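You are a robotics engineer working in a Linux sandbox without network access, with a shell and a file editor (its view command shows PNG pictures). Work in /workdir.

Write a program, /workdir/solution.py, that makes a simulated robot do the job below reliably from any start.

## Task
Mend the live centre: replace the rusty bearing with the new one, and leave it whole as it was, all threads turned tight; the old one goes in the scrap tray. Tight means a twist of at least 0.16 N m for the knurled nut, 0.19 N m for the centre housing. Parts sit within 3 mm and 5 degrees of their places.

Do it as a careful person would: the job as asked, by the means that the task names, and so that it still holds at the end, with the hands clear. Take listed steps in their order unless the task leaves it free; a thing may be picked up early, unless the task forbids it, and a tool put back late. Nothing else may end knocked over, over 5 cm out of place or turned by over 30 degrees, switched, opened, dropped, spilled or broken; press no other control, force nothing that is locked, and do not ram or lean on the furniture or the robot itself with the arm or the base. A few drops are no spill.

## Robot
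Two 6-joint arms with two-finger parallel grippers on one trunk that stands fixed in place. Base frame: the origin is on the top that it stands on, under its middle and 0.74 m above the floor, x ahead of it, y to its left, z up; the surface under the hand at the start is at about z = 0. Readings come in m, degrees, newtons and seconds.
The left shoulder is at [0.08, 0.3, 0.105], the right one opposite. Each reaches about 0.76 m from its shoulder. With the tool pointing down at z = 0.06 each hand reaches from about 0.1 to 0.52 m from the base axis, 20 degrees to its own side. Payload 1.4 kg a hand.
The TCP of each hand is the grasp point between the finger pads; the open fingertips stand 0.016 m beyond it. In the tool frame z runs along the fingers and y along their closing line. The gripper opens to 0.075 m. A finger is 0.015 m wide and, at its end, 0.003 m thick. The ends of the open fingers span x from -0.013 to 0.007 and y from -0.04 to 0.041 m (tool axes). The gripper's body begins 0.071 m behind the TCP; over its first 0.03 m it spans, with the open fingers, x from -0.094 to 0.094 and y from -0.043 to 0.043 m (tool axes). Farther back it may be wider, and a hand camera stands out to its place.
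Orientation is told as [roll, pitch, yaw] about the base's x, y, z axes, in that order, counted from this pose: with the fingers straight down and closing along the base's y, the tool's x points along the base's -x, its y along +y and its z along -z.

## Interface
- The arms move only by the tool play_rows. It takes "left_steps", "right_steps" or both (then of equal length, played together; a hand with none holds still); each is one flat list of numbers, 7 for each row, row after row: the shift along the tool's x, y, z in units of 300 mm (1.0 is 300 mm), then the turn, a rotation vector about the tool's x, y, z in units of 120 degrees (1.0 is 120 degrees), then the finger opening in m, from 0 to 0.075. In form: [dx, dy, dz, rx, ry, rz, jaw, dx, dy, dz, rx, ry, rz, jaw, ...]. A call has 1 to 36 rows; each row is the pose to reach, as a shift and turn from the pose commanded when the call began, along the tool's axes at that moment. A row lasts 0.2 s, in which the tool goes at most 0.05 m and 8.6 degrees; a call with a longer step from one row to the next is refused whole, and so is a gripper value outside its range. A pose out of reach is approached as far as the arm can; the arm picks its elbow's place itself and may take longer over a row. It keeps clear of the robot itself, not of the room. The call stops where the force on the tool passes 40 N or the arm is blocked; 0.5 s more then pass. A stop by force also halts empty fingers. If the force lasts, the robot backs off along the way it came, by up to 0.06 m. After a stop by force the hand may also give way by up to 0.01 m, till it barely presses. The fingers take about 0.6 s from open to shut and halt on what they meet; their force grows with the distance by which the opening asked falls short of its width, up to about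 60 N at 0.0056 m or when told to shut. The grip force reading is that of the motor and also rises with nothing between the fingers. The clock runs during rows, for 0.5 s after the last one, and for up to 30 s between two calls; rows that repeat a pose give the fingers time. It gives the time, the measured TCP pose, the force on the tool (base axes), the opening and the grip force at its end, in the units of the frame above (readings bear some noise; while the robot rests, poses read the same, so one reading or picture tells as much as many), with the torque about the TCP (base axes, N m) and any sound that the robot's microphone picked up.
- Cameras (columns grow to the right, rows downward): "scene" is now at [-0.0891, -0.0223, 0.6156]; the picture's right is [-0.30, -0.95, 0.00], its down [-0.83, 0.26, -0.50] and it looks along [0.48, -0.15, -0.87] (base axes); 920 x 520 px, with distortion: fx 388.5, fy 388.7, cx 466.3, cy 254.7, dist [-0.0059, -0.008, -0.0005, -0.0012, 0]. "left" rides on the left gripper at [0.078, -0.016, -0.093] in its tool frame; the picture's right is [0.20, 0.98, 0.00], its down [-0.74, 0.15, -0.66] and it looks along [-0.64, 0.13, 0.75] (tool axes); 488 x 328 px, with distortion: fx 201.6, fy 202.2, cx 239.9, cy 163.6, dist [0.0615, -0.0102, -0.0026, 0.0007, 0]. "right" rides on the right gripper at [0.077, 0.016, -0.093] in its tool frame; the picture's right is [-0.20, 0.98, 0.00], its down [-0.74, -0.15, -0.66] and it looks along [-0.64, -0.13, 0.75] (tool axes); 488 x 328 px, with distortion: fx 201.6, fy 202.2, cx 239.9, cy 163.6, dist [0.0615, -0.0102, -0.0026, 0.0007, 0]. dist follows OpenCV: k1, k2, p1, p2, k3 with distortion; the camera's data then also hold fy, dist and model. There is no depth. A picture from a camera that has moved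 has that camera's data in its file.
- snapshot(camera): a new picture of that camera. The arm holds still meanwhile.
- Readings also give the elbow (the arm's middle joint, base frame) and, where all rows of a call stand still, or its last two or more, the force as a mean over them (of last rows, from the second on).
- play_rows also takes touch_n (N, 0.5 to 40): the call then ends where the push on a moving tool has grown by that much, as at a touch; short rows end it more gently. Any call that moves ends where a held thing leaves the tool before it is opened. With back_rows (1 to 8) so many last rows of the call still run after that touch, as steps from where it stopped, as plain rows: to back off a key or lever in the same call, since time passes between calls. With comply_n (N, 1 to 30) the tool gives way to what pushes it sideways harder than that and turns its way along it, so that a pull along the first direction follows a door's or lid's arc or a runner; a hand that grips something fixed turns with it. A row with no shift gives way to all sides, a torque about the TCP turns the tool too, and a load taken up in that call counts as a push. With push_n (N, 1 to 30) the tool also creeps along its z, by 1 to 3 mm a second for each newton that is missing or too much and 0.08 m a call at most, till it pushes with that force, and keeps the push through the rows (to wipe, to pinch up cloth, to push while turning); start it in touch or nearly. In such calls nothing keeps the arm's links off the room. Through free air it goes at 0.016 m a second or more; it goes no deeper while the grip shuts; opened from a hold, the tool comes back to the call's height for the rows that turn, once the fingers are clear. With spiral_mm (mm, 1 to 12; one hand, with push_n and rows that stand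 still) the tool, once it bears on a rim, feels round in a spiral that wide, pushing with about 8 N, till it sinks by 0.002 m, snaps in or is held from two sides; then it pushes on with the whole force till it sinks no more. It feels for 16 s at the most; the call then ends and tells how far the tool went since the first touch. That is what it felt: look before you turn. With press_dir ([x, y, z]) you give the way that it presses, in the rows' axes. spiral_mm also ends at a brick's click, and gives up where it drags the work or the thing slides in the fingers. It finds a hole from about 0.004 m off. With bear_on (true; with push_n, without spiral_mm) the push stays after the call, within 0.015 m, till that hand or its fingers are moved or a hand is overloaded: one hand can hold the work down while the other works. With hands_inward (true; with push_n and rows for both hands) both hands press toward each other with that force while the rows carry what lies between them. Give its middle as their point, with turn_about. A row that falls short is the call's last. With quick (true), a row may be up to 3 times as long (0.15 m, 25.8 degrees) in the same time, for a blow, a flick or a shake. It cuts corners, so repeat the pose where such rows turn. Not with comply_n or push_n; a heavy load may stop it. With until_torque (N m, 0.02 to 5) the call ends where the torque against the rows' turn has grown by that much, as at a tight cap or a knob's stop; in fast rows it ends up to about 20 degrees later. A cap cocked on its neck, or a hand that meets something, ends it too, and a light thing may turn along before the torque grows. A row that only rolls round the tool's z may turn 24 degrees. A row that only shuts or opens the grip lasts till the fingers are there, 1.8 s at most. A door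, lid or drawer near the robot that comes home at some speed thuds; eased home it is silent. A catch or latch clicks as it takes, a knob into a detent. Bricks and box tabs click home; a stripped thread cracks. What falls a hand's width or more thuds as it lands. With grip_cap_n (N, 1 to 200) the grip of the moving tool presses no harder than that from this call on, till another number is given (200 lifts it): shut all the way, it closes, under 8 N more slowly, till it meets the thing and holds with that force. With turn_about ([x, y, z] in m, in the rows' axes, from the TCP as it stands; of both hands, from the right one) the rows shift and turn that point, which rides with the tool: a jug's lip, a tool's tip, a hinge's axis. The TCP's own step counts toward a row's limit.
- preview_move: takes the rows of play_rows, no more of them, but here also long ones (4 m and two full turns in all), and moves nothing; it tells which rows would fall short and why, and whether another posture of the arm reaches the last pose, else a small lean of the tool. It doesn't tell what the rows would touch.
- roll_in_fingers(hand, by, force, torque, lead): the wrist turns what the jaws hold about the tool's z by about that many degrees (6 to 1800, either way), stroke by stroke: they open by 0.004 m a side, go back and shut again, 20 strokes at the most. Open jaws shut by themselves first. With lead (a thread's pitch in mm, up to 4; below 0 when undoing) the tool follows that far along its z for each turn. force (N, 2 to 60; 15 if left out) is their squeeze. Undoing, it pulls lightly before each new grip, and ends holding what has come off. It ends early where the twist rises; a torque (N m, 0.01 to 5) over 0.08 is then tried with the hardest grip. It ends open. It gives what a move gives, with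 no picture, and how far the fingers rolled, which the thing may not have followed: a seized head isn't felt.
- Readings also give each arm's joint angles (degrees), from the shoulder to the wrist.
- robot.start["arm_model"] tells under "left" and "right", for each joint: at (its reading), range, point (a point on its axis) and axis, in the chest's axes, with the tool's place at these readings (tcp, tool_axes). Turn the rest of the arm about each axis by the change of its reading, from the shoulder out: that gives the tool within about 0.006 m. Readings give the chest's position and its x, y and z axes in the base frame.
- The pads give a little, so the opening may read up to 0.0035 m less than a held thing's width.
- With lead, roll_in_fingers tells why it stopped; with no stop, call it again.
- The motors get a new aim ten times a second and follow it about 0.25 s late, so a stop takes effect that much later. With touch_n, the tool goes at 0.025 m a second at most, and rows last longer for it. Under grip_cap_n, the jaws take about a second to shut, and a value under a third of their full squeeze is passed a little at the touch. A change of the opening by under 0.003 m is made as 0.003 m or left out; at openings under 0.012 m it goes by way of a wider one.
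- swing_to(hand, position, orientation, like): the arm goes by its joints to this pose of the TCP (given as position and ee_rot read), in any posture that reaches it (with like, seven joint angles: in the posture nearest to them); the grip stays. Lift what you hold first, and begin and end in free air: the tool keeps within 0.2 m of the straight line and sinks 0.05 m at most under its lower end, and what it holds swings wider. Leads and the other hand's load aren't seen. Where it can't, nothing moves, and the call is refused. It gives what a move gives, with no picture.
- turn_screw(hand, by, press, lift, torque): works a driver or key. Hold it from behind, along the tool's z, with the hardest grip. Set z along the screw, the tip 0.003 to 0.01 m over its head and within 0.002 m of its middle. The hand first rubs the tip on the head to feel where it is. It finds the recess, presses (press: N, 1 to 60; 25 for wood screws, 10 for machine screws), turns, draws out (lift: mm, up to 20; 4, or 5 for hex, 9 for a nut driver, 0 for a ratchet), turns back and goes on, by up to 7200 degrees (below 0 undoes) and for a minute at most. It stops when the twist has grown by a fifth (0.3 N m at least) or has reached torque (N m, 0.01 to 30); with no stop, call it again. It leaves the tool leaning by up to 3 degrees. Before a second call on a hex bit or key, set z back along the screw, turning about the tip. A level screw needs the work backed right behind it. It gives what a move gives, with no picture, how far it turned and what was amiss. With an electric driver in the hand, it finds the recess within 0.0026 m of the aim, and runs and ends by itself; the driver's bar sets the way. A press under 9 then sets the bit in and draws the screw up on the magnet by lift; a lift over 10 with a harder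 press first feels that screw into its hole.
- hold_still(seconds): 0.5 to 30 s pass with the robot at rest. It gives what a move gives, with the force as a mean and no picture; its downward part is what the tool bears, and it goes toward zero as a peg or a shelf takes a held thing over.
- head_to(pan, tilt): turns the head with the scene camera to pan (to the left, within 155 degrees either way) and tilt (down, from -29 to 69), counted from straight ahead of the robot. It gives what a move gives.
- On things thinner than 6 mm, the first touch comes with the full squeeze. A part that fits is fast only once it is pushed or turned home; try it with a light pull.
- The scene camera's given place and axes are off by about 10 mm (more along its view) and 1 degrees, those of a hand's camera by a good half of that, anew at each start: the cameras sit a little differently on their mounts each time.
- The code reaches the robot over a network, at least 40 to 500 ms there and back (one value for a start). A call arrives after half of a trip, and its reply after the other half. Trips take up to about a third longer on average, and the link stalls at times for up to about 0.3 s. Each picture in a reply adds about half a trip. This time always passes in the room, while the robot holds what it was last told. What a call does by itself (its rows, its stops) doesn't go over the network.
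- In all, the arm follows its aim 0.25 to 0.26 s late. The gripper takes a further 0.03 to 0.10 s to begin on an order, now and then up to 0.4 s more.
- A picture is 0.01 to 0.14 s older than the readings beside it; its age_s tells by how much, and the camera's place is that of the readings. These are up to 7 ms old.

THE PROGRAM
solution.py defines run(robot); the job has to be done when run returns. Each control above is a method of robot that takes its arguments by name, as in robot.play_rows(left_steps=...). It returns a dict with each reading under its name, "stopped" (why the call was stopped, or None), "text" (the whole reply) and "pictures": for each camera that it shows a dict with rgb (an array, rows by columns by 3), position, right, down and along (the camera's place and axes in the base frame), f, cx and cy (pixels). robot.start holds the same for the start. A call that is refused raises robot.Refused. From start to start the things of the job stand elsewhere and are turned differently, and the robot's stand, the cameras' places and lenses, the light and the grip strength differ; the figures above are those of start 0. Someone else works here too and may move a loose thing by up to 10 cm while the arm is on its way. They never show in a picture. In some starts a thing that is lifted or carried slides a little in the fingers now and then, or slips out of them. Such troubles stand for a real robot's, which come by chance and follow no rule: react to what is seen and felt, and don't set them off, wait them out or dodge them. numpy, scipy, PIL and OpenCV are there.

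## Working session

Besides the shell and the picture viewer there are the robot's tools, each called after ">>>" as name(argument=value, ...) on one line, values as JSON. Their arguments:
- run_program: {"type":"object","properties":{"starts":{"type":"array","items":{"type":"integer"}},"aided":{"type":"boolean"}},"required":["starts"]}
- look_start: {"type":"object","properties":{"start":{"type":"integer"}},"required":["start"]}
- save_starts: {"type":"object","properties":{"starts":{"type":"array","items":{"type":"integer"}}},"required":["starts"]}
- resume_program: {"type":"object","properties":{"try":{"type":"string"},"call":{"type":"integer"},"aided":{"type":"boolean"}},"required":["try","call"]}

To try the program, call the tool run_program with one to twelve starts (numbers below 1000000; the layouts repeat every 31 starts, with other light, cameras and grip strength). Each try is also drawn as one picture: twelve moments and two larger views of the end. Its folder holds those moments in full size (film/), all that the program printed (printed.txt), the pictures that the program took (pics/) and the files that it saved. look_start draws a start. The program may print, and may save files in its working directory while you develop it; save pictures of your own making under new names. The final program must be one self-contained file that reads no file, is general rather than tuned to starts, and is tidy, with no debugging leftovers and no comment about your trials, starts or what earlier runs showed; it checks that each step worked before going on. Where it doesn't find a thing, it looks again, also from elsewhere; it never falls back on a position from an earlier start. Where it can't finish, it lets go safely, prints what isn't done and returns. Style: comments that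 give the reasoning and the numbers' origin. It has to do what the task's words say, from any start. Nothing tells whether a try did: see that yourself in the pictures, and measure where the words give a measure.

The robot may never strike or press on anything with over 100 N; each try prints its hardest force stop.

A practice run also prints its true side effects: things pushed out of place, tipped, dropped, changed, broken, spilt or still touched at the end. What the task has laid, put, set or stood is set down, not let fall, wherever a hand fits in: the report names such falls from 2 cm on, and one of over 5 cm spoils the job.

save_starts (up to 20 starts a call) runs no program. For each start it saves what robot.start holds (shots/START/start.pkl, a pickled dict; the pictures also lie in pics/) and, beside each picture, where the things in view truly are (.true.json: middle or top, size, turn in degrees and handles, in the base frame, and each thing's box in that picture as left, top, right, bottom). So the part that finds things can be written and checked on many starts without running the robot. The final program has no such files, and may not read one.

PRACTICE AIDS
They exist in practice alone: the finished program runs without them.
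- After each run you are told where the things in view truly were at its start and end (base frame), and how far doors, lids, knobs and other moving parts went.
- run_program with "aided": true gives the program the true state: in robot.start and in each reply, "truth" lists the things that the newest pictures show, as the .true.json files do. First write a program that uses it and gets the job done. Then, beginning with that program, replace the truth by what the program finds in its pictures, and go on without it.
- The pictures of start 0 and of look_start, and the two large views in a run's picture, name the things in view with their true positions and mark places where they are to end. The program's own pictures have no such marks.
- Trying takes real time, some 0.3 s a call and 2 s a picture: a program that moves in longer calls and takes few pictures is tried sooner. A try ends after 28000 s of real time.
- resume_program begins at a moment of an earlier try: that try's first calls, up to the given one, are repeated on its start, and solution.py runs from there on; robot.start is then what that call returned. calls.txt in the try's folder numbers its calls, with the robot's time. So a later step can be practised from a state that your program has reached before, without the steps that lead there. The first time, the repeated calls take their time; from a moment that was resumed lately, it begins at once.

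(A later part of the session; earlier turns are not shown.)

```bash
cd /workdir; cat dev/x14.py; n=$(grep -n "TROUBLE" runs/048_start111/out.txt | head -1 | cut -d: -f1); sed -n "$((n-90)),$((n+30))p" runs/048_start111/out.txt | cut -c1-220
```

```text
def run(robot):
    job=Job(robot); job.map_table(); job.calibrate(job.arm); arm=job.arm; last={}
    read0=arm.read
    def read(r): last['r']=r; read0(r)
    arm.read=read
    def ty(key):
        t=truth(key); return t['yaw'] if t else np.nan
    def steps(part,key,tag,yaws,tilt):
        for y in yaws:
            arm.follow([np.r_[job.on_axis(job.hold_height(part)),arm.bearing_to(job.fixture)+y,tilt]],rest=1)
            say('CURVE',key,tag,'Tz',last['r'][arm.side+'_ft_torque'][2],'hand',round(float(wrap(arm.pose[3]-arm.bearing_to(job.fixture))),1),'true',ty(key),arm.stopped[:40])
    def test(part,key):
        job.reach_round(part); low,high,tilt=job.swing(part); mid=(low+high)/2; t0=ty(key)
        for k in range(6):
            try:
                job.reach_round(part); part.turned=0; job.unscrew(part,RANDOM.uniform(0.3,0.9)); arm.grip(0.05)
                job.tighten(part)
            except Trouble as e: print('TROUBLE',e); job.recover()
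            say('RESULT',key,'tilt',tilt,'short of the start by',wrap(ty(key)-t0))
        try:
            job.reach_round(part); job.stroke(part,mid+15,mid-15,tilt,HARD_GRIP,rest=1); say('HARD',key,arm.twist,wrap(ty(key)-t0))
        except Trouble as e: print('TROUBLE',e)
        job.recover(); part.turned=0; part.sure=True
    test(job.housing,'housing')
    job.carry(job.housing,job.park)
    test(job.nut,'nut')
    #184 t=371.6 play_ r n=2 p=[181.2, -40.4, 132.0] e=[-0.3, -4.0, 58.1] F=[0.6, 1.5, 1.9] Tz=-0.03 o=0.0553 g=0.1 
    #185 snapshot right
  fixture [1.00: o1.00 c1.00 t0.83]  [-0.13  0.2   0.45  3.58 -1.58 -3.42 19.94 -5.36 -1.57 -0.08 -0.71] shift [ 0.02  0.07  0.05  0.01 -0.  ]
  swing [ 150. -115.  125.    0.]
    #186 t=374.8 play_ r n=8 p=[187.4, -42.1, 135.0] e=[4.0, -1.1, -33.6] F=[1.2, 1.4, 0.7] Tz=0.04 o=0.0473 g=0.1 
  wound off [-0.34 -0.99  0.17]
    #187 t=376.5 play_ r n=3 p=[187.1, -43.0, 134.8] e=[3.8, -1.1, -34.0] F=[1.0, 2.3, 0.9] Tz=0.04 o=0.0289 g=55.6 
    #188 t=379.6 play_ r n=11 p=[181.4, -45.8, 139.2] e=[-3.5, 2.3, 180.0] F=[-1.8, -0.4, -2.4] Tz=-0.07 o=0.0289 g=56.1 
  stroke turned 0.59 by 214 
    #189 t=381.2 play_ r n=3 p=[182.2, -44.5, 139.8] e=[-3.7, 2.6, -178.6] F=[2.0, 2.5, 1.2] Tz=0.0 o=0.0498 g=0.0 
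  swing [ 150. -115.  125.    0.]
    #190 t=384.8 play_ r n=13 p=[180.6, -41.7, 133.2] e=[-0.4, -3.6, 58.0] F=[-2.1, -2.3, -1.6] Tz=0.04 o=0.0498 g=0.1 
    #191 snapshot right
  fixture [1.00: o1.00 c0.99 t0.83]  [-0.16  0.17  0.39  3.61 -1.5  -3.29 20.   -5.27 -1.77 -0.08 -0.71] shift [ 0.36  0.09  0.19 -0.15  0.08]
  swing [ 150. -115.  125.    0.]
    #192 t=388.3 play_ r n=9 p=[179.0, -43.1, 139.7] e=[-3.7, 1.9, -177.2] F=[0.1, 2.1, 0.9] Tz=-0.05 o=0.0467 g=0.0 
  wound off [-2.06  0.3   1.13]
    #193 t=390.4 play_ r n=3 p=[179.5, -44.9, 137.9] e=[-2.4, 1.9, -176.8] F=[-1.4, -3.5, 0.1] Tz=0.0 o=0.0291 g=44.8 
    #194 t=393.8 play_ r n=12 p=[185.7, -42.6, 134.2] e=[5.4, -1.0, -40.1] F=[-0.9, 0.0, -0.8] Tz=-0.33 o=0.0283 g=39.9 ['stopped in row 12 (right hand): the torque grew by the amount asked; the commanded pose is now the
  stroke turned -0.03 by -223 stopped in row 12 (right hand): the torque grew by the amount asked; the commanded pose is now the measured one
    #195 t=394.9 swing r n=0 p=[185.4, -42.2, 134.5] e=[5.6, -1.1, -39.0] F=[0.5, 0.5, 0.0] Tz=0.02 o=0.0283 g=40.8 
    #196 t=397.8 play_ r n=9 p=[176.7, -42.9, 132.2] e=[-2.1, -2.9, 90.1] F=[0.9, 2.0, 1.6] Tz=-0.06 o=0.0473 g=0.1 
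  wound off [-1.08 -2.29 -1.49]
    #197 t=399.9 play_ r n=3 p=[176.9, -43.4, 132.2] e=[-2.0, -2.9, 90.6] F=[1.8, 2.3, 0.5] Tz=-0.03 o=0.0289 g=43.6 
    #198 t=401.4 play_ r n=15 p=[178.4, -43.1, 131.4] e=[-1.8, -2.4, 86.8] F=[-0.4, 1.5, 1.4] Tz=-0.19 o=0.0289 g=43.0 ['stopped in row 3 (right hand): the torque grew by the amount asked; the commanded pose is now the m
  stroke turned -0.03 by -3 stopped in row 3 (right hand): the torque grew by the amount asked; the commanded pose is now the measured one
    #199 t=402.6 swing r n=0 p=[178.4, -43.2, 131.4] e=[-1.8, -2.4, 86.7] F=[0.2, -1.2, -0.3] Tz=-0.08 o=0.0289 g=43.3 
    #200 t=404.9 play_ r n=7 p=[180.1, -40.8, 131.5] e=[-1.3, -3.9, 73.9] F=[1.2, 2.4, 1.3] Tz=0.23 o=0.0283 g=41.2 
  stroke turned -0.05 by -12 
    #201 t=407.8 play_ r n=9 p=[181.1, -45.6, 138.0] e=[-3.5, 1.9, -177.5] F=[0.1, 2.3, 0.6] Tz=-0.01 o=0.0473 g=0.1 
  wound off [ 0.59 -2.48  0.04]
    #202 t=409.9 play_ r n=3 p=[181.4, -45.2, 137.7] e=[-3.5, 1.9, -176.8] F=[1.5, 3.7, 0.7] Tz=-0.03 o=0.0287 g=43.6 
    #203 t=411.1 play_ r n=12 p=[179.5, -44.7, 137.5] e=[-3.2, 1.4, 178.9] F=[-1.3, 2.0, 3.0] Tz=-0.36 o=0.0289 g=43.8 ['stopped in row 2 (right hand): the torque grew by the amount asked; the commanded pose is now the m
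  stroke turned -0.06 by -4 stopped in row 2 (right hand): the torque grew by the amount asked; the commanded pose is now the measured one
    #204 t=412.2 swing r n=0 p=[179.0, -44.5, 137.3] e=[-3.1, 1.3, 179.9] F=[-0.2, 0.7, -0.2] Tz=0.0 o=0.0289 g=43.9 
    #205 t=414.7 play_ r n=7 p=[179.1, -43.1, 132.3] e=[-2.1, -3.2, 90.5] F=[-1.0, -2.7, -0.8] Tz=0.02 o=0.0469 g=0.1 
  wound off [-0.67 -1.47 -0.86]
    #206 t=416.6 play_ r n=3 p=[178.2, -42.3, 129.2] e=[-2.3, -3.0, 90.5] F=[0.7, 1.7, 5.3] Tz=0.04 o=0.0289 g=44.8 
    #207 t=418.1 play_ r n=15 p=[178.9, -43.0, 129.4] e=[-1.8, -2.2, 87.9] F=[0.3, 1.8, 0.3] Tz=-0.08 o=0.0289 g=44.3 ['stopped in row 3 (right hand): the torque grew by the amount asked; the commanded pose is now the me
  stroke turned -0.06 by -2 stopped in row 3 (right hand): the torque grew by the amount asked; the commanded pose is now the measured one
    #208 t=419.2 swing r n=0 p=[178.7, -42.9, 129.4] e=[-1.7, -2.2, 87.8] F=[-0.3, -0.4, 0.4] Tz=-0.02 o=0.0289 g=44.6 
    #209 t=421.5 play_ r n=7 p=[180.1, -42.3, 129.4] e=[-1.1, -3.0, 74.9] F=[2.6, 1.3, 0.8] Tz=0.17 o=0.0285 g=41.8 
  stroke turned -0.08 by -13 
    #210 t=424.5 play_ r n=9 p=[181.9, -45.2, 137.6] e=[-3.5, 2.0, -177.2] F=[-0.9, 2.1, 0.9] Tz=-0.03 o=0.0475 g=0.1 
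  wound off [ 1.66 -2.19 -0.12]
    #211 t=426.4 play_ r n=3 p=[182.0, -45.2, 137.5] e=[-3.4, 2.0, -176.7] F=[-0.5, 2.9, 1.0] Tz=-0.12 o=0.0287 g=44.2 
    #212 t=427.6 play_ r n=12 p=[178.5, -44.7, 137.3] e=[-3.4, 0.9, 177.2] F=[-1.0, 2.5, 3.2] Tz=-0.34 o=0.0287 g=43.4 ['stopped in row 2 (right hand): the torque grew by the amount asked; the commanded pose is now the m
  stroke turned -0.09 by -6 stopped in row 2 (right hand): the torque grew by the amount asked; the commanded pose is now the measured one
    #213 t=428.8 swing r n=0 p=[177.9, -44.4, 137.1] e=[-3.2, 1.0, 179.8] F=[-1.1, -0.2, -0.6] Tz=0.28 o=0.0287 g=43.1 
    #214 t=431.3 play_ r n=7 p=[179.9, -42.6, 131.8] e=[-2.0, -3.2, 90.6] F=[-1.1, -2.0, -1.5] Tz=0.04 o=0.0477 g=0.1 
  wound off [ 0.18 -1.11 -1.37]
    #215 t=433.4 play_ r n=3 p=[177.9, -40.5, 132.1] e=[-2.4, -3.5, 90.6] F=[1.6, 3.5, 2.3] Tz=0.04 o=0.0287 g=44.3 
    #216 t=434.9 play_ r n=15 p=[178.5, -41.1, 131.3] e=[-1.8, -2.9, 86.6] F=[-0.3, 0.4, 1.1] Tz=-0.26 o=0.0287 g=44.0 ['stopped in row 4 (right hand): the torque grew by the amount asked; the commanded pose is now the m
  stroke turned -0.10 by -4 stopped in row 4 (right hand): the torque grew by the amount asked; the commanded pose is now the measured one
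    #217 t=436.0 swing r n=0 p=[178.5, -41.0, 131.2] e=[-1.8, -3.0, 86.5] F=[-0.1, -0.7, 0.2] Tz=-0.14 o=0.0287 g=44.0 
    #218 t=438.3 play_ r n=7 p=[180.8, -39.7, 130.3] e=[-1.1, -3.8, 73.7] F=[-1.0, -4.6, -0.1] Tz=0.24 o=0.0281 g=42.0 
  stroke turned -0.12 by -13 
    #219 t=441.2 play_ r n=9 p=[180.7, -43.9, 138.4] e=[-3.6, 1.9, -177.1] F=[1.0, 3.1, 1.5] Tz=-0.04 o=0.0471 g=0.0 
  wound off [ 0.12 -0.71  0.72]
    #220 t=443.1 play_ r n=3 p=[180.3, -45.0, 136.0] e=[-3.0, 1.6, -176.7] F=[-0.9, -1.2, 3.3] Tz=0.01 o=0.0287 g=43.9 
    #221 t=444.4 play_ r n=12 p=[182.3, -44.1, 136.6] e=[-2.9, 1.8, 177.7] F=[0.3, 0.9, 2.4] Tz=-0.31 o=0.0289 g=45.2 ['stopped in row 2 (right hand): the torque grew by the amount asked; the commanded pose is now the me
  stroke turned -0.13 by -6 stopped in row 2 (right hand): the torque grew by the amount asked; the commanded pose is now the measured one
    #222 t=445.5 swing r n=0 p=[182.1, -44.0, 136.5] e=[-2.6, 2.0, 179.5] F=[-0.1, -0.8, -1.2] Tz=0.18 o=0.0289 g=45.2 
    #223 t=448.0 play_ r n=7 p=[179.4, -43.0, 132.3] e=[-1.9, -3.0, 90.4] F=[-2.1, -3.9, -1.3] Tz=0.02 o=0.0479 g=0.1 
  wound off [ 0.33 -1.94 -0.71]
    #224 t=450.1 play_ r n=3 p=[178.4, -42.8, 131.7] e=[-2.4, -3.1, 90.3] F=[2.1, 3.2, 2.1] Tz=-0.02 o=0.0289 g=43.1 
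    #225 t=451.6 play_ r n=15 p=[178.5, -43.5, 130.5] e=[-1.9, -2.2, 86.5] F=[0.1, 1.7, 0.2] Tz=-0.21 o=0.0289 g=43.1 ['stopped in row 4 (right hand): the torque grew by the amount asked; the commanded pose is now the me
  stroke turned -0.13 by -4 stopped in row 4 (right hand): the torque grew by the amount asked; the commanded pose is now the measured one
    #226 t=452.7 swing r n=0 p=[178.5, -43.5, 130.5] e=[-1.9, -2.2, 86.4] F=[-0.8, 0.8, 0.4] Tz=-0.08 o=0.0289 g=43.3 
    #227 t=455.0 play_ r n=7 p=[179.9, -41.7, 130.7] e=[-1.5, -3.8, 73.9] F=[0.2, 1.9, -0.2] Tz=0.22 o=0.0283 g=40.2 
  stroke turned -0.16 by -12 
    #228 t=458.0 play_ r n=9 p=[181.7, -44.3, 138.9] e=[-3.4, 1.8, -177.2] F=[-0.2, 2.7, 1.5] Tz=-0.02 o=0.0473 g=0.0 
  wound off [ 1.54 -1.28  1.02]
    #229 t=460.1 play_ r n=3 p=[181.6, -44.2, 139.8] e=[-3.7, 2.0, -176.7] F=[0.6, 1.7, 1.8] Tz=-0.01 o=0.0287 g=43.8 
    #230 t=461.4 play_ r n=12 p=[178.0, -44.8, 139.5] e=[-3.4, 0.9, 177.1] F=[-1.3, 2.2, 3.6] Tz=-0.29 o=0.0287 g=43.5 ['stopped in row 2 (right hand): the torque grew by the amount asked; the commanded pose is now the m
  stroke turned -0.17 by -6 stopped in row 2 (right hand): the torque grew by the amount asked; the commanded pose is now the measured one
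    #231 t=462.6 swing r n=0 p=[177.4, -44.5, 139.3] e=[-3.2, 1.0, -180.0] F=[-0.3, 0.3, 0.6] Tz=0.29 o=0.0287 g=43.8 
    #232 t=465.0 play_ r n=7 p=[179.6, -42.1, 131.4] e=[-2.1, -2.9, 90.6] F=[-1.2, -2.6, -1.6] Tz=0.05 o=0.0477 g=0.0 
  wound off [-0.45 -0.57 -1.94]
    #233 t=467.0 play_ r n=3 p=[178.0, -39.8, 132.1] e=[-2.4, -3.4, 90.5] F=[2.9, 4.2, 4.2] Tz=-0.14 o=0.0287 g=44.2 
    #234 t=468.6 play_ r n=15 p=[178.5, -40.6, 131.5] e=[-1.9, -3.1, 86.6] F=[-0.3, -0.2, -0.4] Tz=-0.18 o=0.0287 g=43.5 ['stopped in row 4 (right hand): the torque grew by the amount asked; the commanded pose is now the
  stroke turned -0.17 by -4 stopped in row 4 (right hand): the torque grew by the amount asked; the commanded pose is now the measured one
    #235 t=469.7 swing r n=0 p=[178.4, -40.4, 131.5] e=[-1.9, -3.1, 86.5] F=[-0.5, -0.8, 0.4] Tz=-0.09 o=0.0287 g=44.1 
    #236 t=472.0 play_ r n=7 p=[180.8, -39.3, 130.8] e=[-1.2, -3.9, 73.7] F=[-1.8, -2.5, -0.4] Tz=0.26 o=0.0281 g=41.6 
  stroke turned -0.19 by -12 
    #237 t=473.7 play_ r n=3 p=[180.7, -39.2, 130.8] e=[-1.1, -3.9, 73.5] F=[-1.6, -1.9, -0.9] Tz=0.03 o=0.0502 g=0.0 
  swing [ 150. -115.  125.    0.]
    #238 t=475.4 play_ r n=4 p=[181.2, -41.6, 131.5] e=[-0.6, -3.5, 58.4] F=[-0.5, 0.1, -2.1] Tz=0.04 o=0.0502 g=0.1 
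    #239 snapshot right
  fixture [1.00: o1.00 c0.99 t0.83]  [-0.15  0.2   0.39  3.55 -1.58 -3.3  20.   -5.2  -1.95 -0.08 -0.71] shift [-0.19  0.4  -0.35  0.02  0.02]
PRINT TROUBLE it turns without getting tight
    #240 t=477.8 play_ r n=3 p=[180.9, -42.1, 132.7] e=[-0.6, -3.4, 58.0] F=[-0.6, -0.9, -1.3] Tz=0.04 o=0.0553 g=0.1 
    #241 t=479.5 play_ r n=4 p=[180.7, -43.8, 159.1] e=[-0.6, -3.1, 58.1] F=[-2.5, -3.3, -2.3] Tz=0.03 o=0.0553 g=0.0 
RESULT nut tilt 0.0 short of the start by 0.0
  swing [ 150. -115.  125.    0.]
    #242 t=480.9 play_ r n=2 p=[179.6, -42.0, 141.6] e=[-0.7, -3.5, 58.3] F=[1.7, 2.7, 1.0] Tz=0.03 o=0.0553 g=0.0 
    #243 snapshot right
  fixture [1.00: o1.00 c1.00 t0.87]  [-0.14  0.2   0.44  3.63 -1.63 -3.37 19.98 -5.24 -1.93 -0.08 -0.71] shift [-0.33 -0.44 -0.06  0.08 -0.12]
  swing [ 150. -115.  125.    0.]
    #244 t=484.5 play_ r n=9 p=[187.0, -42.4, 135.9] e=[4.3, 0.6, -56.3] F=[2.5, 1.6, 1.8] Tz=0.02 o=0.0471 g=0.0 
  wound off [ 0.15 -1.42 -0.6 ]
    #245 t=486.2 play_ r n=3 p=[186.9, -42.9, 135.7] e=[4.1, 0.5, -56.6] F=[1.7, 1.6, 2.7] Tz=0.08 o=0.0287 g=56.3 
    #246 t=489.5 play_ r n=12 p=[181.1, -45.4, 138.7] e=[-4.0, 1.7, -179.6] F=[-0.9, 0.0, -1.1] Tz=-0.05 o=0.0285 g=55.9 
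  stroke turned 0.65 by 237 
    #247 t=492.2 play_ r n=8 p=[179.6, -43.2, 134.0] e=[-2.2, -2.8, 91.8] F=[-0.9, -3.0, -2.2] Tz=0.04 o=0.0475 g=0.0 
  wound off [-0.85 -1.77 -0.67]
    #248 t=493.9 play_ r n=3 p=[178.2, -41.2, 134.6] e=[-2.6, -3.5, 91.8] F=[2.6, 3.5, 2.9] Tz=-0.01 o=0.0285 g=56.1 
    #249 t=496.0 play_ r n=6 p=[180.1, -45.9, 139.8] e=[-3.8, 2.1, -178.9] F=[-2.8, 0.9, -0.1] Tz=-0.06 o=0.0285 g=55.4 
  stroke turned 0.89 by 90 
    #250 t=497.7 play_ r n=3 p=[178.3, -45.6, 137.8] e=[-3.3, 1.8, -178.9] F=[-0.1, -2.1, -0.5] Tz=0.05 o=0.0505 g=0.0 
  swing [ 150. -115.  125.    0.]
    #251 t=501.2 play_ r n=13 p=[181.4, -41.9, 132.3] e=[-0.6, -3.4, 58.2] F=[-2.2, -2.6, -1.4] Tz=0.04 o=0.0505 g=0.0 
    #252 snapshot right
  fixture [1.00: o1.00 c0.99 t0.83]  [-0.14  0.15  0.31  3.6  -1.55 -3.32 19.99 -5.11 -2.11 -0.07 -0.71] shift [ 0.43  0.59  0.46 -0.05  0.21]
  swing [ 150. -115.  125.    0.]
    #253 t=504.7 play_ r n=9 p=[179.9, -44.1, 139.5] e=[-3.1, 2.0, -177.3] F=[0.0, 2.6, 0.5] Tz=-0.03 o=0.0475 g=0.0 
  wound off [-0.99 -0.26  0.4 ]
    #254 t=506.8 play_ r n=3 p=[180.3, -44.2, 139.6] e=[-3.5, 2.2, -176.9] F=[0.2, 3.1, 2.4] Tz=-0.02 o=0.0287 g=44.5 
    #255 t=510.2 play_ r n=12 p=[185.7, -43.3, 136.2] e=[4.0, 0.2, -55.3] F=[1.7, -1.0, -0.2] Tz=0.05 o=0.0283 g=42.0 
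  stroke turned 0.24 by -239 
    #256 t=514.1 play_ r n=14 p=[181.8, -44.3, 140.6] e=[-3.1, 2.2, -177.5] F=[-0.3, 2.2, 2.0] Tz=-0.05 o=0.0473 g=0.0 
```

```bash
cd /workdir; cat dev/src/b_arm.py
```

```text
from a_geometry import *


# ---------------------------------------------------------------- one arm

class Arm:
    """Moves one arm along poses, making up for its soft joints.

    The tool truly is where it would be with `error` added to the model: six joint offsets, a shift
    of the base and two tilts of it.  Each look at the fixture improves that estimate, as in a
    Kalman filter with the mean `steady` and the covariance `doubt`.
    """
    # A joint gives way by its torque over STIFFNESS (N m / rad), and friction leaves it short of
    # its aim by SHORTFALL (going up, going down).  Both are ratios of aims to readings.
    STIFFNESS = np.array([80, 80, 80, 10, 10, 10.0])
    SHORTFALL = np.array([[0.55, 1.1, 0.9, 1.25, 1.0, 1.05], [-0.55, -1.3, -1.0, -1.15, -1.0, -1.05]])
    PLAY = np.array([0.27, 0.07, 0.03, 0.13, 0.15, 0.15])   # a link trails its motor so far, by the hand camera
    # The usual error and its spread: "2 to 6 degrees" in all, most of it in the light wrist.
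    USUAL = np.array([0, 0.4, 0.4, 0, -0.6, 0, 0, 0, 0, -0.2, -0.8])
    SPREAD = np.array([0.6, 0.7, 0.7, 2.6, 1.4, 3.2, 0.03, 0.03, 0.03, 0.35, 0.35])
    DRIFT = np.array([0.15, 0.2, 0.2, 0.35, 0.3, 0.5, 0.0003, 0.0003, 0.0003, 0.02, 0.02])    # from look to look
    SHY = np.array([[1.0], [-1.0]])         # an aim right at a joint's end counts as out of reach
    SPAN = 0.053                            # the opening round the widest ring

    def __init__(self, robot, side):
        self.robot, self.side = robot, side
        self.chain = Chain(robot.start["arm_model"][side], np.array(robot.start["chest position"]))
        self.base = self.chain.base[:2]
        self.error, self.steady, self.doubt, self.calibrated = self.USUAL, self.USUAL, np.diag(self.SPREAD ** 2), False
        self.trust_middle()
        self.shortfall = self.SHORTFALL.copy()
        self.berth, self.barred = 0.0, []   # more room to its own body, and the poses that taught it
        self.span = self.SPAN               # the opening that its room is reckoned with
        self.whim = 0.0                     # the yaw it prefers, counted from its own line
        self.load = 0.0                     # weight in the fingers, N
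        self.held = self.grasp = None       # the part in the fingers, and its frame in the tool's
        self.taken = self.pinch = None      # that frame as it was taken; the opening when it was last seen
        self.at_shaft = False               # what it holds is round the shaft or right over it
        self.camera = self.told_camera = None   # the camera's frame in the tool's: true, and as told
        self.camera_share = 0.0             # how much of the fingers' outline bears that out
        self.table = None                   # the table's colour in that camera
        self.aim, self.adrift = None, True  # the commanded joint angles; whether they are only a guess
        self.read(robot.start)
        self.jaw = min(self.opening, 0.075)

    def read(self, reply):
        def reading(name):
            return np.array(reply[f"{self.side}_{name}"], float)
        R = Rotation.from_euler("xyz", reading("ee_rot"), degrees=True).as_matrix() @ TOOL_DOWN
        # The angles and the pose are rounded separately, so their mean is finer than either.
        self.take_in((self.chain.mirror(reading("joint angles")[Chain.REAL]) + self.chain.joints(frame(reading("position"), R))) / 2)
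        self.opening, self.twist, self.stopped = float(reading("opening")), reading("ft_torque")[2], reply.get("stopped") or ""

    def take_in(self, motors):
        self.q = motors if self.aim is None else motors - self.PLAY * np.tanh((self.aim - motors) / 0.4)

    def footing(self, error):
        foot = frame(np.r_[self.base, 0])
        return foot @ frame(error[..., 6:9], about(0, error[..., 9]) @ about(1, error[..., 10])) @ inverse(foot)

    def placed(self, readings, error):
        """The tool's true frames at these readings."""
        return self.footing(error) @ self.chain.forward(readings + error[..., :6])

    def trust_middle(self):
        """In the middle of its reach the hand is only "some millimetres" off, so the errors cancel there."""
        middle = np.r_[self.base + [0.34, 0], 0.12, 0, 0]
        steps = np.r_[np.zeros((1, 11)), np.diag(0.01 * self.SPREAD)]
        off = self.placed(self.chain.joints(tool_frame(middle)), self.steady + steps)[:, :3, 3] - middle[:3]
        slopes = (off[1:] - off[0]).T / (0.01 * self.SPREAD)
        gain = self.doubt @ slopes.T @ np.linalg.inv(slopes @ self.doubt @ slopes.T + 0.003 ** 2 * np.eye(3))
        self.error = self.steady = self.steady + gain @ ([-0.001, 0, 0.002] - off[0])
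        self.doubt = self.doubt - gain @ slopes @ self.doubt

    def learn(self, error, before, after):
        """Takes in the error that a look gave, with its covariances before and after the look."""
        gain = self.doubt @ np.linalg.inv(before)
        self.steady, self.doubt = self.steady + gain @ (error - self.steady), self.doubt - gain @ (before - after) @ gain.T
        self.error, self.calibrated = error, True

    @property
    def tool(self):
        return self.placed(self.q, self.error)

    @property
    def pose(self):
        return pose_of(self.tool)

    def bearing_to(self, point):
        return atand(point[..., 1] - self.base[1], point[..., 0] - self.base[0])

    def joints(self, poses):
        """The readings at these poses.  Up high joint 4 runs out, and the tool leans outward as it must."""
        M = inverse(self.footing(self.error)) @ tool_frame(poses)
        for _ in range(6):
            q = self.chain.joints(M) - self.error[:6]
            excess = np.clip(q[..., 3] - self.chain.limits[1, 3] + 2.5, 0, 25)
            if excess.max() < 0.3:
                break
            M[..., :3, :3] = about(2, q[..., 0]) @ about(1, -excess) @ about(2, -q[..., 0]) @ M[..., :3, :3]
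        return q

    def sag(self, q, load):
        z = self.chain.forward(q + np.r_[np.zeros((1, 6)), 0.01 * np.eye(6)])[:, 2, 3]
        return np.degrees(load * (z[1:] - z[0]) / np.radians(0.01) / self.STIFFNESS)

    def play(self, aims, jaws, **options):
        """Sends joint aims as rows; tells whether they ran to their end."""
        M = self.chain.forward(np.r_[[self.aim], aims])
        steps = nudge_of(inverse(M[:-1]) @ M[1:])
        # Quick rows may be 0.15 m and 25.8 degrees long; a row that is split comes out a little longer.
        sizes = np.maximum(norm(steps[:, :3]) / 0.12, norm(steps[:, 3:]) / np.radians(25))
        parts = np.where(sizes < 1, 1, 1.3 * sizes + 1).astype(int)
        aims = np.vstack([np.linspace(a, b, n + 1)[1:] for a, b, n in zip([self.aim, *aims], aims, parts)])
        jaws = np.repeat(np.broadcast_to(jaws, len(parts)), parts)
        for first in range(0, len(aims), 36):
            some = slice(first, first + 36)
            rows = nudge_of(inverse(self.chain.forward(self.aim)) @ self.chain.forward(aims[some]))
            rows = np.c_[rows[:, :3] / 0.3, rows[:, 3:] / np.radians(120), jaws[some]]
            reply = self.robot.play_rows(**{self.side + "_steps": rows.ravel().tolist()}, quick=True, **options)
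            done = not (reply["stopped"] or "as far as the arm can" in reply["text"])
            self.aim, self.jaw = aims[some][-1] if done else None, jaws[some][-1]
            self.read(reply)
            if not done:
                self.load *= "left the tool" not in self.stopped
                if "would meet" in reply["text"]:
                    self.balk(aims[-1])
                return False
        return True

    def balk(self, aim):
        """The robot keeps wider of its own body than was reckoned; such a pose is avoided from now on."""
        self.berth = min(self.berth + 0.003, 0.009)
        self.barred.append(pose_of(self.placed(aim, self.error)))
        if norm(self.pose[:3] - self.barred[-1][:3]) > 0.02:     # an aim leads the hand by up to 1 cm
            raise Trouble("the arm would meet the robot's own body")

    def anchor(self):
        """Rows count from the commanded pose; this makes it known by commanding the present one."""
        self.aim = np.clip(self.q + self.sag(self.q, self.load), *self.chain.limits + self.SHY)
        M, like = self.chain.forward(self.aim), np.zeros(7)
        like[Chain.REAL] = self.chain.mirror(self.aim)
        angles = Rotation.from_matrix(M[:3, :3] @ TOOL_DOWN).as_euler("xyz", degrees=True)
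        try:
            self.read(self.robot.swing_to(hand=self.side, position=M[:3, 3].tolist(),
                                          orientation=angles.tolist(), like=like.tolist()))
            self.adrift = False
        except self.robot.Refused:          # too near its own body: right to a degree until the next move
            self.adrift = True

    def follow(self, poses, **options):
        return self.steer(self.joints(np.array(poses)), **options)

    def steer(self, goals, jaw=None, rest=0, load=None, learn=0.0, **options):
        """One row to a set of angles, and `rest` more at the last; each joint is led by its shortfall."""
        def band(q, weight):                # friction grows with the load on shoulder and elbow
            return self.shortfall + np.outer([0.4, -0.4], np.abs(self.sag(q, weight)) * [0, 1, 1, 0, 0, 0])
        if self.aim is None or self.adrift:
            self.anchor()
        load = self.load if load is None else load
        lead = np.clip(self.aim - self.q - self.sag(self.q, self.load), *band(self.q, self.load)[::-1])
        last, way, aims = self.q.copy(), np.zeros(6), []
        for q in goals:
            going = np.abs(q - last) > 0.06
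            way[going], last[going] = np.sign(q - last)[going], q[going]
            up, down = band(q, load)
            aims.append(q + np.select([way > 0, way < 0], [up, down], lead) + self.sag(q, load))
        self.load = load
        aims = np.clip(aims, *self.chain.limits + self.SHY)
        # The fingers move in rows of their own, which last until they are there.
        rows = [(self.aim, self.jaw)]
        for aim, opening in zip(aims, np.broadcast_to(self.jaw if jaw is None else jaw, len(aims))):
            rows += [(rows[-1][0], opening)] * int(abs(opening - rows[-1][1]) > 1e-4) + [(aim, opening)]
        done = self.play(*map(np.array, zip(*rows[1:], *rows[-1:] * rest)), **options)
        if done and learn:
            for j in np.flatnonzero(way):
                self.shortfall[int(way[j] < 0), j] += learn * np.clip(goals[-1, j] - self.q[j], -0.8, 0.8)
            self.shortfall = np.clip(self.shortfall, self.SHORTFALL - 1.2, self.SHORTFALL + 1.2)
        return done

    def line(self, pose, step=0.02, **options):
        here = self.pose
        change = pose - here
        change[3] = wrap(change[3])
        n = int(max(norm(change[:3]) / step, norm(change[3:]) / 12)) + 1
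        shares = np.r_[np.arange(1, n), [n - 0.25] * (n > 1), n] / n    # a short last row ends gently
        return self.follow(here + shares[:, None] * change, **options)

    def settle(self, pose, within=0.002):
        """Goes to a pose in free air; the joints stick and slip, so it may take a few goes."""
        for _ in range(3):
            if norm(self.pose[:3] - pose[:3]) > within:
                self.line(pose, rest=2, learn=0.3)

    def plumb(self, point, target, beyond):
        """Lowers a point of the tool through a target just below it, to within about 0.6 mm.

        Only the light wrist joints aim, always arriving from the same side.  Then only the shoulder
        moves, which near its own height goes straight down, while friction holds all the others.
        """
        wrist, shoulder, usual = np.array([0, 0, 0, 1, 1, 0]), np.array([0, 1, 0, 0, 0, 0]), self.shortfall.copy()
        for tries_left in range(5, -1, -1):
            at = apply(self.placed(self.q + np.r_[np.zeros((1, 6)), 0.01 * np.eye(6)], self.error), point[None])[:, 0]
            slopes = (at[1:] - at[0]).T / 0.01
            turn = np.linalg.pinv(slopes * (wrist + shoulder)) @ (target - at[0])
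            say("  plumb miss", (slopes @ (turn * wrist) * 1000)[:2], "over", round((at[0, 2] - target[2]) * 1000, 1))  #DEV
            if norm(slopes @ (turn * wrist)) < 0.0006 or not tries_left:
                break
            self.steer(self.q + wrist * (turn.clip(-2.5, 2.5) - [[1.5], [1.5], [0.4], [0]]), rest=1, learn=0.7)
        check_held(self)  #DEV
        self.steer(self.q + shoulder * (turn - beyond / slopes[2, 1]) * np.linspace(0, 1, 5)[1:, None], rest=1)
        self.shortfall = usual

    def touch_down(self, pose, beyond=0.014):
        """Lowers to a pose and on until something bears the hand; gives the height over the pose."""
        for depth in np.arange(0.005, beyond, 0.004):
            self.line(moved(pose, -depth * UP), step=0.008, rest=1)
            over = self.pose[2] - pose[2]
            if over + depth > 0.003:        # in free air the hand ends within 2 mm of its aim
                break
        say(f"  touch: over {over*1000:.1f} depth {depth*1000:.0f} side {(self.pose-pose)[:2]*1000}")  #DEV
        return over

    def grip(self, jaw, **options):
        """Stops pushing, then moves the fingers."""
        self.follow([self.pose] * 2, jaw=[self.jaw, jaw], **options)

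    def shut_on(self, part, force):
        self.grip(0.0, grip_cap_n=force)
        if not self.has(part):
            raise (Missed if self.opening < part.width else Trouble)(f"the fingers shut to {self.opening * 1000:.0f} mm, which is not its width")

    def has(self, part, slid=False):
        """The pads give by about 1 mm; a tapered part gets narrower as it slides out."""
        return self.jaw == 0 and -0.002 - slid * part.taper < self.opening + 0.001 - part.width < 0.002

    @property
    def held_at(self):
        return (self.tool @ self.grasp)[:3, 3]
```

```bash
cd /workdir; for s in 72 106 35; do echo "=== $s"; n=$(grep -n "TROUBLE" runs/048_start$s/out.txt | head -1 | cut -d: -f1); sed -n "$((n-16)),$((n+8))p" runs/048_start$s/out.txt | cut -c1-200; done
```

```text
=== 72
  swing [125. -75.  60.   5.]
    #319 t=497.4 play_ r n=6 p=[153.0, -181.5, 134.0] e=[4.1, -0.7, 116.5] F=[1.8, 0.8, 0.0] Tz=-0.04 o=0.0466 g=0.1 
  wound off [ 0.92 -1.53  0.98]
    #320 t=499.2 play_ r n=3 p=[153.1, -181.3, 134.0] e=[4.6, -0.7, 116.4] F=[-3.9, -2.2, 0.4] Tz=-0.08 o=0.0286 g=44.2 
    #321 t=501.6 play_ r n=7 p=[152.7, -179.3, 131.3] e=[-5.8, -4.8, -15.6] F=[3.2, -1.8, -0.6] Tz=0.05 o=0.0286 g=44.2 
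  stroke turned 0.45 by -133 
    #322 t=504.4 play_ r n=10 p=[152.6, -181.2, 132.7] e=[4.2, -0.8, 116.8] F=[1.7, 2.0, 1.4] Tz=-0.01 o=0.0475 g=0.1 
  wound off [ 0.42 -1.22  0.06]
    #323 t=506.1 play_ r n=3 p=[152.8, -181.4, 132.4] e=[4.5, -0.4, 117.3] F=[1.0, 1.0, 4.7] Tz=-0.04 o=0.0286 g=44.0 
    #324 t=508.9 play_ r n=7 p=[153.3, -179.4, 129.6] e=[-5.8, -5.1, -15.3] F=[3.1, -0.1, 0.9] Tz=0.01 o=0.0286 g=44.0 
  stroke turned 0.09 by -133 
    #325 t=511.7 play_ r n=10 p=[153.2, -181.1, 132.9] e=[4.1, -0.7, 116.5] F=[2.3, 2.0, 1.0] Tz=-0.02 o=0.0477 g=0.1 
  wound off [ 1.19 -1.08  0.93]
    #326 t=513.4 play_ r n=3 p=[153.2, -181.4, 132.7] e=[4.7, -0.6, 116.4] F=[-2.0, -1.7, 0.5] Tz=-0.01 o=0.0285 g=43.5 
    #327 t=514.8 play_ r n=7 p=[155.6, -171.6, 131.9] e=[-0.5, -1.2, 64.0] F=[2.5, 0.9, 3.7] Tz=-0.21 o=0.0262 g=31.9 ['stopped in row 5 (right hand): the torque grew by the amount asked; the commande
  stroke turned -0.05 by -53 stopped in row 5 (right hand): the torque grew by the amount asked; the commanded pose is now the measured one
PRINT TROUBLE the fingers lost it in turning
    #328 t=515.6 swing r n=0 p=[159.7, -162.5, 130.6] e=[-0.1, -3.5, 66.8] F=[0.1, 2.0, -0.4] Tz=0.03 o=0.0 g=0.3 
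    #329 t=517.2 play_ r n=3 p=[155.7, -170.7, 131.7] e=[0.0, -1.1, 63.7] F=[-0.9, 0.0, 0.3] Tz=0.02 o=0.0552 g=0.0 
    #330 t=518.6 play_ r n=4 p=[155.5, -170.6, 158.0] e=[0.2, -0.8, 63.7] F=[-1.5, -0.6, -2.3] Tz=0.0 o=0.0552 g=0.0 
RESULT nut tilt 5.0 short of the start by 1.0
  swing [125. -75.  60.   5.]
    #331 t=520.0 play_ r n=4 p=[151.6, -176.4, 131.7] e=[-0.5, 0.4, 57.2] F=[0.4, 2.0, 1.6] Tz=0.07 o=0.0552 g=0.0 
    #332 snapshot right
  fixture [0.97: o0.97 c0.97 t0.78]  [  0.04  -0.03   0.33  -5.42  -1.72  -2.69 -19.63  -1.69   3.21   0.26  -0.66] shift [-0.92  0.33  0.36  0.1   0.03]
=== 106
    #276 t=472.2 play_ r n=4 p=[186.2, -186.9, 132.3] e=[-2.0, -6.2, 49.7] F=[0.2, -0.8, 1.7] Tz=-0.03 o=0.0473 g=0.0 
  wound off [-0.74 -0.85 -0.22]
    #277 t=473.6 play_ r n=3 p=[186.1, -187.1, 131.7] e=[-1.9, -6.0, 49.6] F=[0.5, 0.1, 5.2] Tz=0.06 o=0.0283 g=53.9 
    #278 t=475.4 play_ r n=6 p=[179.7, -177.9, 140.3] e=[-7.2, 2.3, 159.7] F=[0.3, 1.0, -1.3] Tz=-0.05 o=0.0283 g=52.8 
  stroke turned 0.30 by 110 
    #279 t=476.9 play_ r n=3 p=[179.8, -177.9, 138.2] e=[-5.9, 2.3, 160.0] F=[0.7, -1.5, -1.7] Tz=0.06 o=0.0502 g=0.1 
  swing [ 150. -125.  125.    0.]
    #280 t=480.1 play_ r n=13 p=[184.8, -190.1, 133.2] e=[-0.9, -6.3, 37.1] F=[0.0, 0.8, -0.9] Tz=0.07 o=0.0502 g=0.0 
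    #281 snapshot right
  fixture [1.00: o1.00 c0.98 t0.98]  [ 0.14  0.37  0.77  6.03 -1.75  2.7  30.65 -9.17 -1.07  0.05 -0.49] shift [-0.03 -0.06  0.2  -0.04  0.02]
  swing [ 150. -125.  125.    0.]
    #282 t=482.9 play_ r n=9 p=[178.7, -177.1, 142.8] e=[-7.0, 2.6, 161.5] F=[-0.4, 1.3, 0.5] Tz=-0.05 o=0.0473 g=0.0 
  wound off [-0.64  1.29  2.12]
    #283 t=484.5 play_ r n=3 p=[177.3, -176.6, 140.5] e=[-5.6, 2.6, 161.7] F=[0.7, -1.7, -0.9] Tz=0.08 o=0.0283 g=42.3 
    #284 t=486.6 play_ r n=12 p=[195.7, -180.5, 135.2] e=[0.1, -10.2, 37.9] F=[0.3, 1.2, 1.1] Tz=-0.31 o=0.0257 g=29.3 ['stopped in row 8 (right hand): the torque grew by the amount asked; the command
  stroke turned -0.04 by -124 stopped in row 8 (right hand): the torque grew by the amount asked; the commanded pose is now the measured one
PRINT TROUBLE the fingers lost it in turning
    #285 t=487.4 swing r n=0 p=[197.2, -180.8, 135.3] e=[-0.1, -10.5, 39.4] F=[2.5, -0.5, 0.4] Tz=0.13 o=0.0252 g=39.3 
    #286 t=488.8 play_ r n=3 p=[195.0, -179.1, 135.2] e=[-0.8, -10.1, 37.9] F=[-0.7, -1.6, -0.6] Tz=0.04 o=0.0551 g=0.1 
    #287 t=490.2 play_ r n=4 p=[194.4, -178.3, 160.8] e=[-0.8, -9.7, 37.9] F=[-1.2, -1.7, -2.7] Tz=0.03 o=0.0551 g=0.1 
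RESULT nut tilt 0.0 short of the start by 2.0
  swing [ 150. -125.  125.    0.]
    #288 t=491.7 play_ r n=4 p=[186.5, -187.5, 132.9] e=[-0.7, -7.0, 36.7] F=[2.0, 2.3, 1.5] Tz=0.02 o=0.0551 g=0.1 
    #289 snapshot right
  fixture [1.00: o1.00 c0.98 t0.98]  [ 0.14  0.4   0.79  6.07 -1.76  2.72 30.65 -9.11 -1.11  0.06 -0.49] shift [-0.19 -0.07 -0.13 -0.03 -0.09]
=== 35
    #320 t=517.3 play_ r n=4 p=[219.6, -160.7, 131.6] e=[-2.9, 0.3, 29.3] F=[1.4, 1.8, 1.0] Tz=0.0 o=0.0474 g=0.2 
  wound off [ 0.68  0.11 -0.18]
    #321 t=518.7 play_ r n=3 p=[219.1, -159.8, 131.6] e=[-2.3, 0.3, 29.2] F=[1.3, 2.7, 2.1] Tz=-0.1 o=0.0281 g=60.1 
    #322 t=520.9 play_ r n=8 p=[219.6, -161.0, 133.1] e=[1.4, 1.7, 166.6] F=[0.8, -0.9, 0.0] Tz=-0.09 o=0.0281 g=60.2 
  stroke turned 0.37 by 137 
    #323 t=522.3 play_ r n=3 p=[218.9, -161.5, 132.2] e=[2.2, 1.7, 166.7] F=[0.4, -1.7, -1.8] Tz=0.01 o=0.05 g=0.2 
  swing [ 150. -125.  125.    0.]
    #324 t=525.6 play_ r n=13 p=[219.8, -160.7, 131.6] e=[-2.8, 1.0, 43.6] F=[-2.5, -1.4, -1.8] Tz=0.05 o=0.05 g=0.1 
    #325 snapshot right
  fixture [1.00: o1.00 c1.00 t0.99]  [-0.63  0.61 -0.   -1.05 -2.85  0.03 -2.66 -3.69  0.98 -0.1  -0.63] shift [ 0.32 -0.27 -0.36 -0.1  -0.04]
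  swing [ 150. -125.  125.    0.]
    #326 t=528.3 play_ r n=9 p=[218.6, -159.9, 135.1] e=[1.3, 1.6, 168.4] F=[0.2, 1.9, 1.5] Tz=-0.03 o=0.047 g=0.0 
  wound off [-1.08  0.11  1.06]
    #327 t=530.3 play_ r n=3 p=[217.9, -159.8, 134.3] e=[2.1, 1.9, 168.4] F=[-1.0, -3.5, 0.4] Tz=-0.03 o=0.0281 g=41.3 
    #328 t=532.5 play_ r n=12 p=[227.2, -156.8, 132.2] e=[-1.7, -3.1, 20.4] F=[0.0, 0.0, 2.2] Tz=-0.33 o=0.0259 g=28.9 ['stopped in row 9 (right hand): the torque grew by the amount asked; the command
  stroke turned -0.03 by -148 stopped in row 9 (right hand): the torque grew by the amount asked; the commanded pose is now the measured one
PRINT TROUBLE the fingers lost it in turning
    #329 t=533.4 swing r n=0 p=[229.6, -155.2, 131.9] e=[-1.7, -3.4, 23.7] F=[0.6, -1.2, 0.8] Tz=0.21 o=0.0248 g=37.7 
    #330 t=534.8 play_ r n=3 p=[227.8, -158.0, 133.2] e=[-2.7, -3.4, 19.9] F=[2.0, 1.4, 0.6] Tz=0.05 o=0.0548 g=0.0 
    #331 t=536.2 play_ r n=4 p=[226.7, -159.3, 157.2] e=[-2.9, -3.0, 20.0] F=[-2.1, -1.5, -3.2] Tz=-0.06 o=0.0548 g=0.1 
RESULT nut tilt 0.0 short of the start by 7.0
  swing [ 150. -125.  125.    0.]
    #332 t=537.8 play_ r n=5 p=[217.2, -158.9, 132.2] e=[-2.2, 0.9, 44.2] F=[-0.5, 0.4, 1.6] Tz=-0.06 o=0.0548 g=0.0 
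    #333 snapshot right
  fixture [1.00: o1.00 c1.00 t0.99]  [-0.6   0.57 -0.05 -1.   -2.93 -0.13 -2.69 -3.63  0.97 -0.09 -0.63] shift [-0.2   0.22  0.35  0.19  0.04]
```

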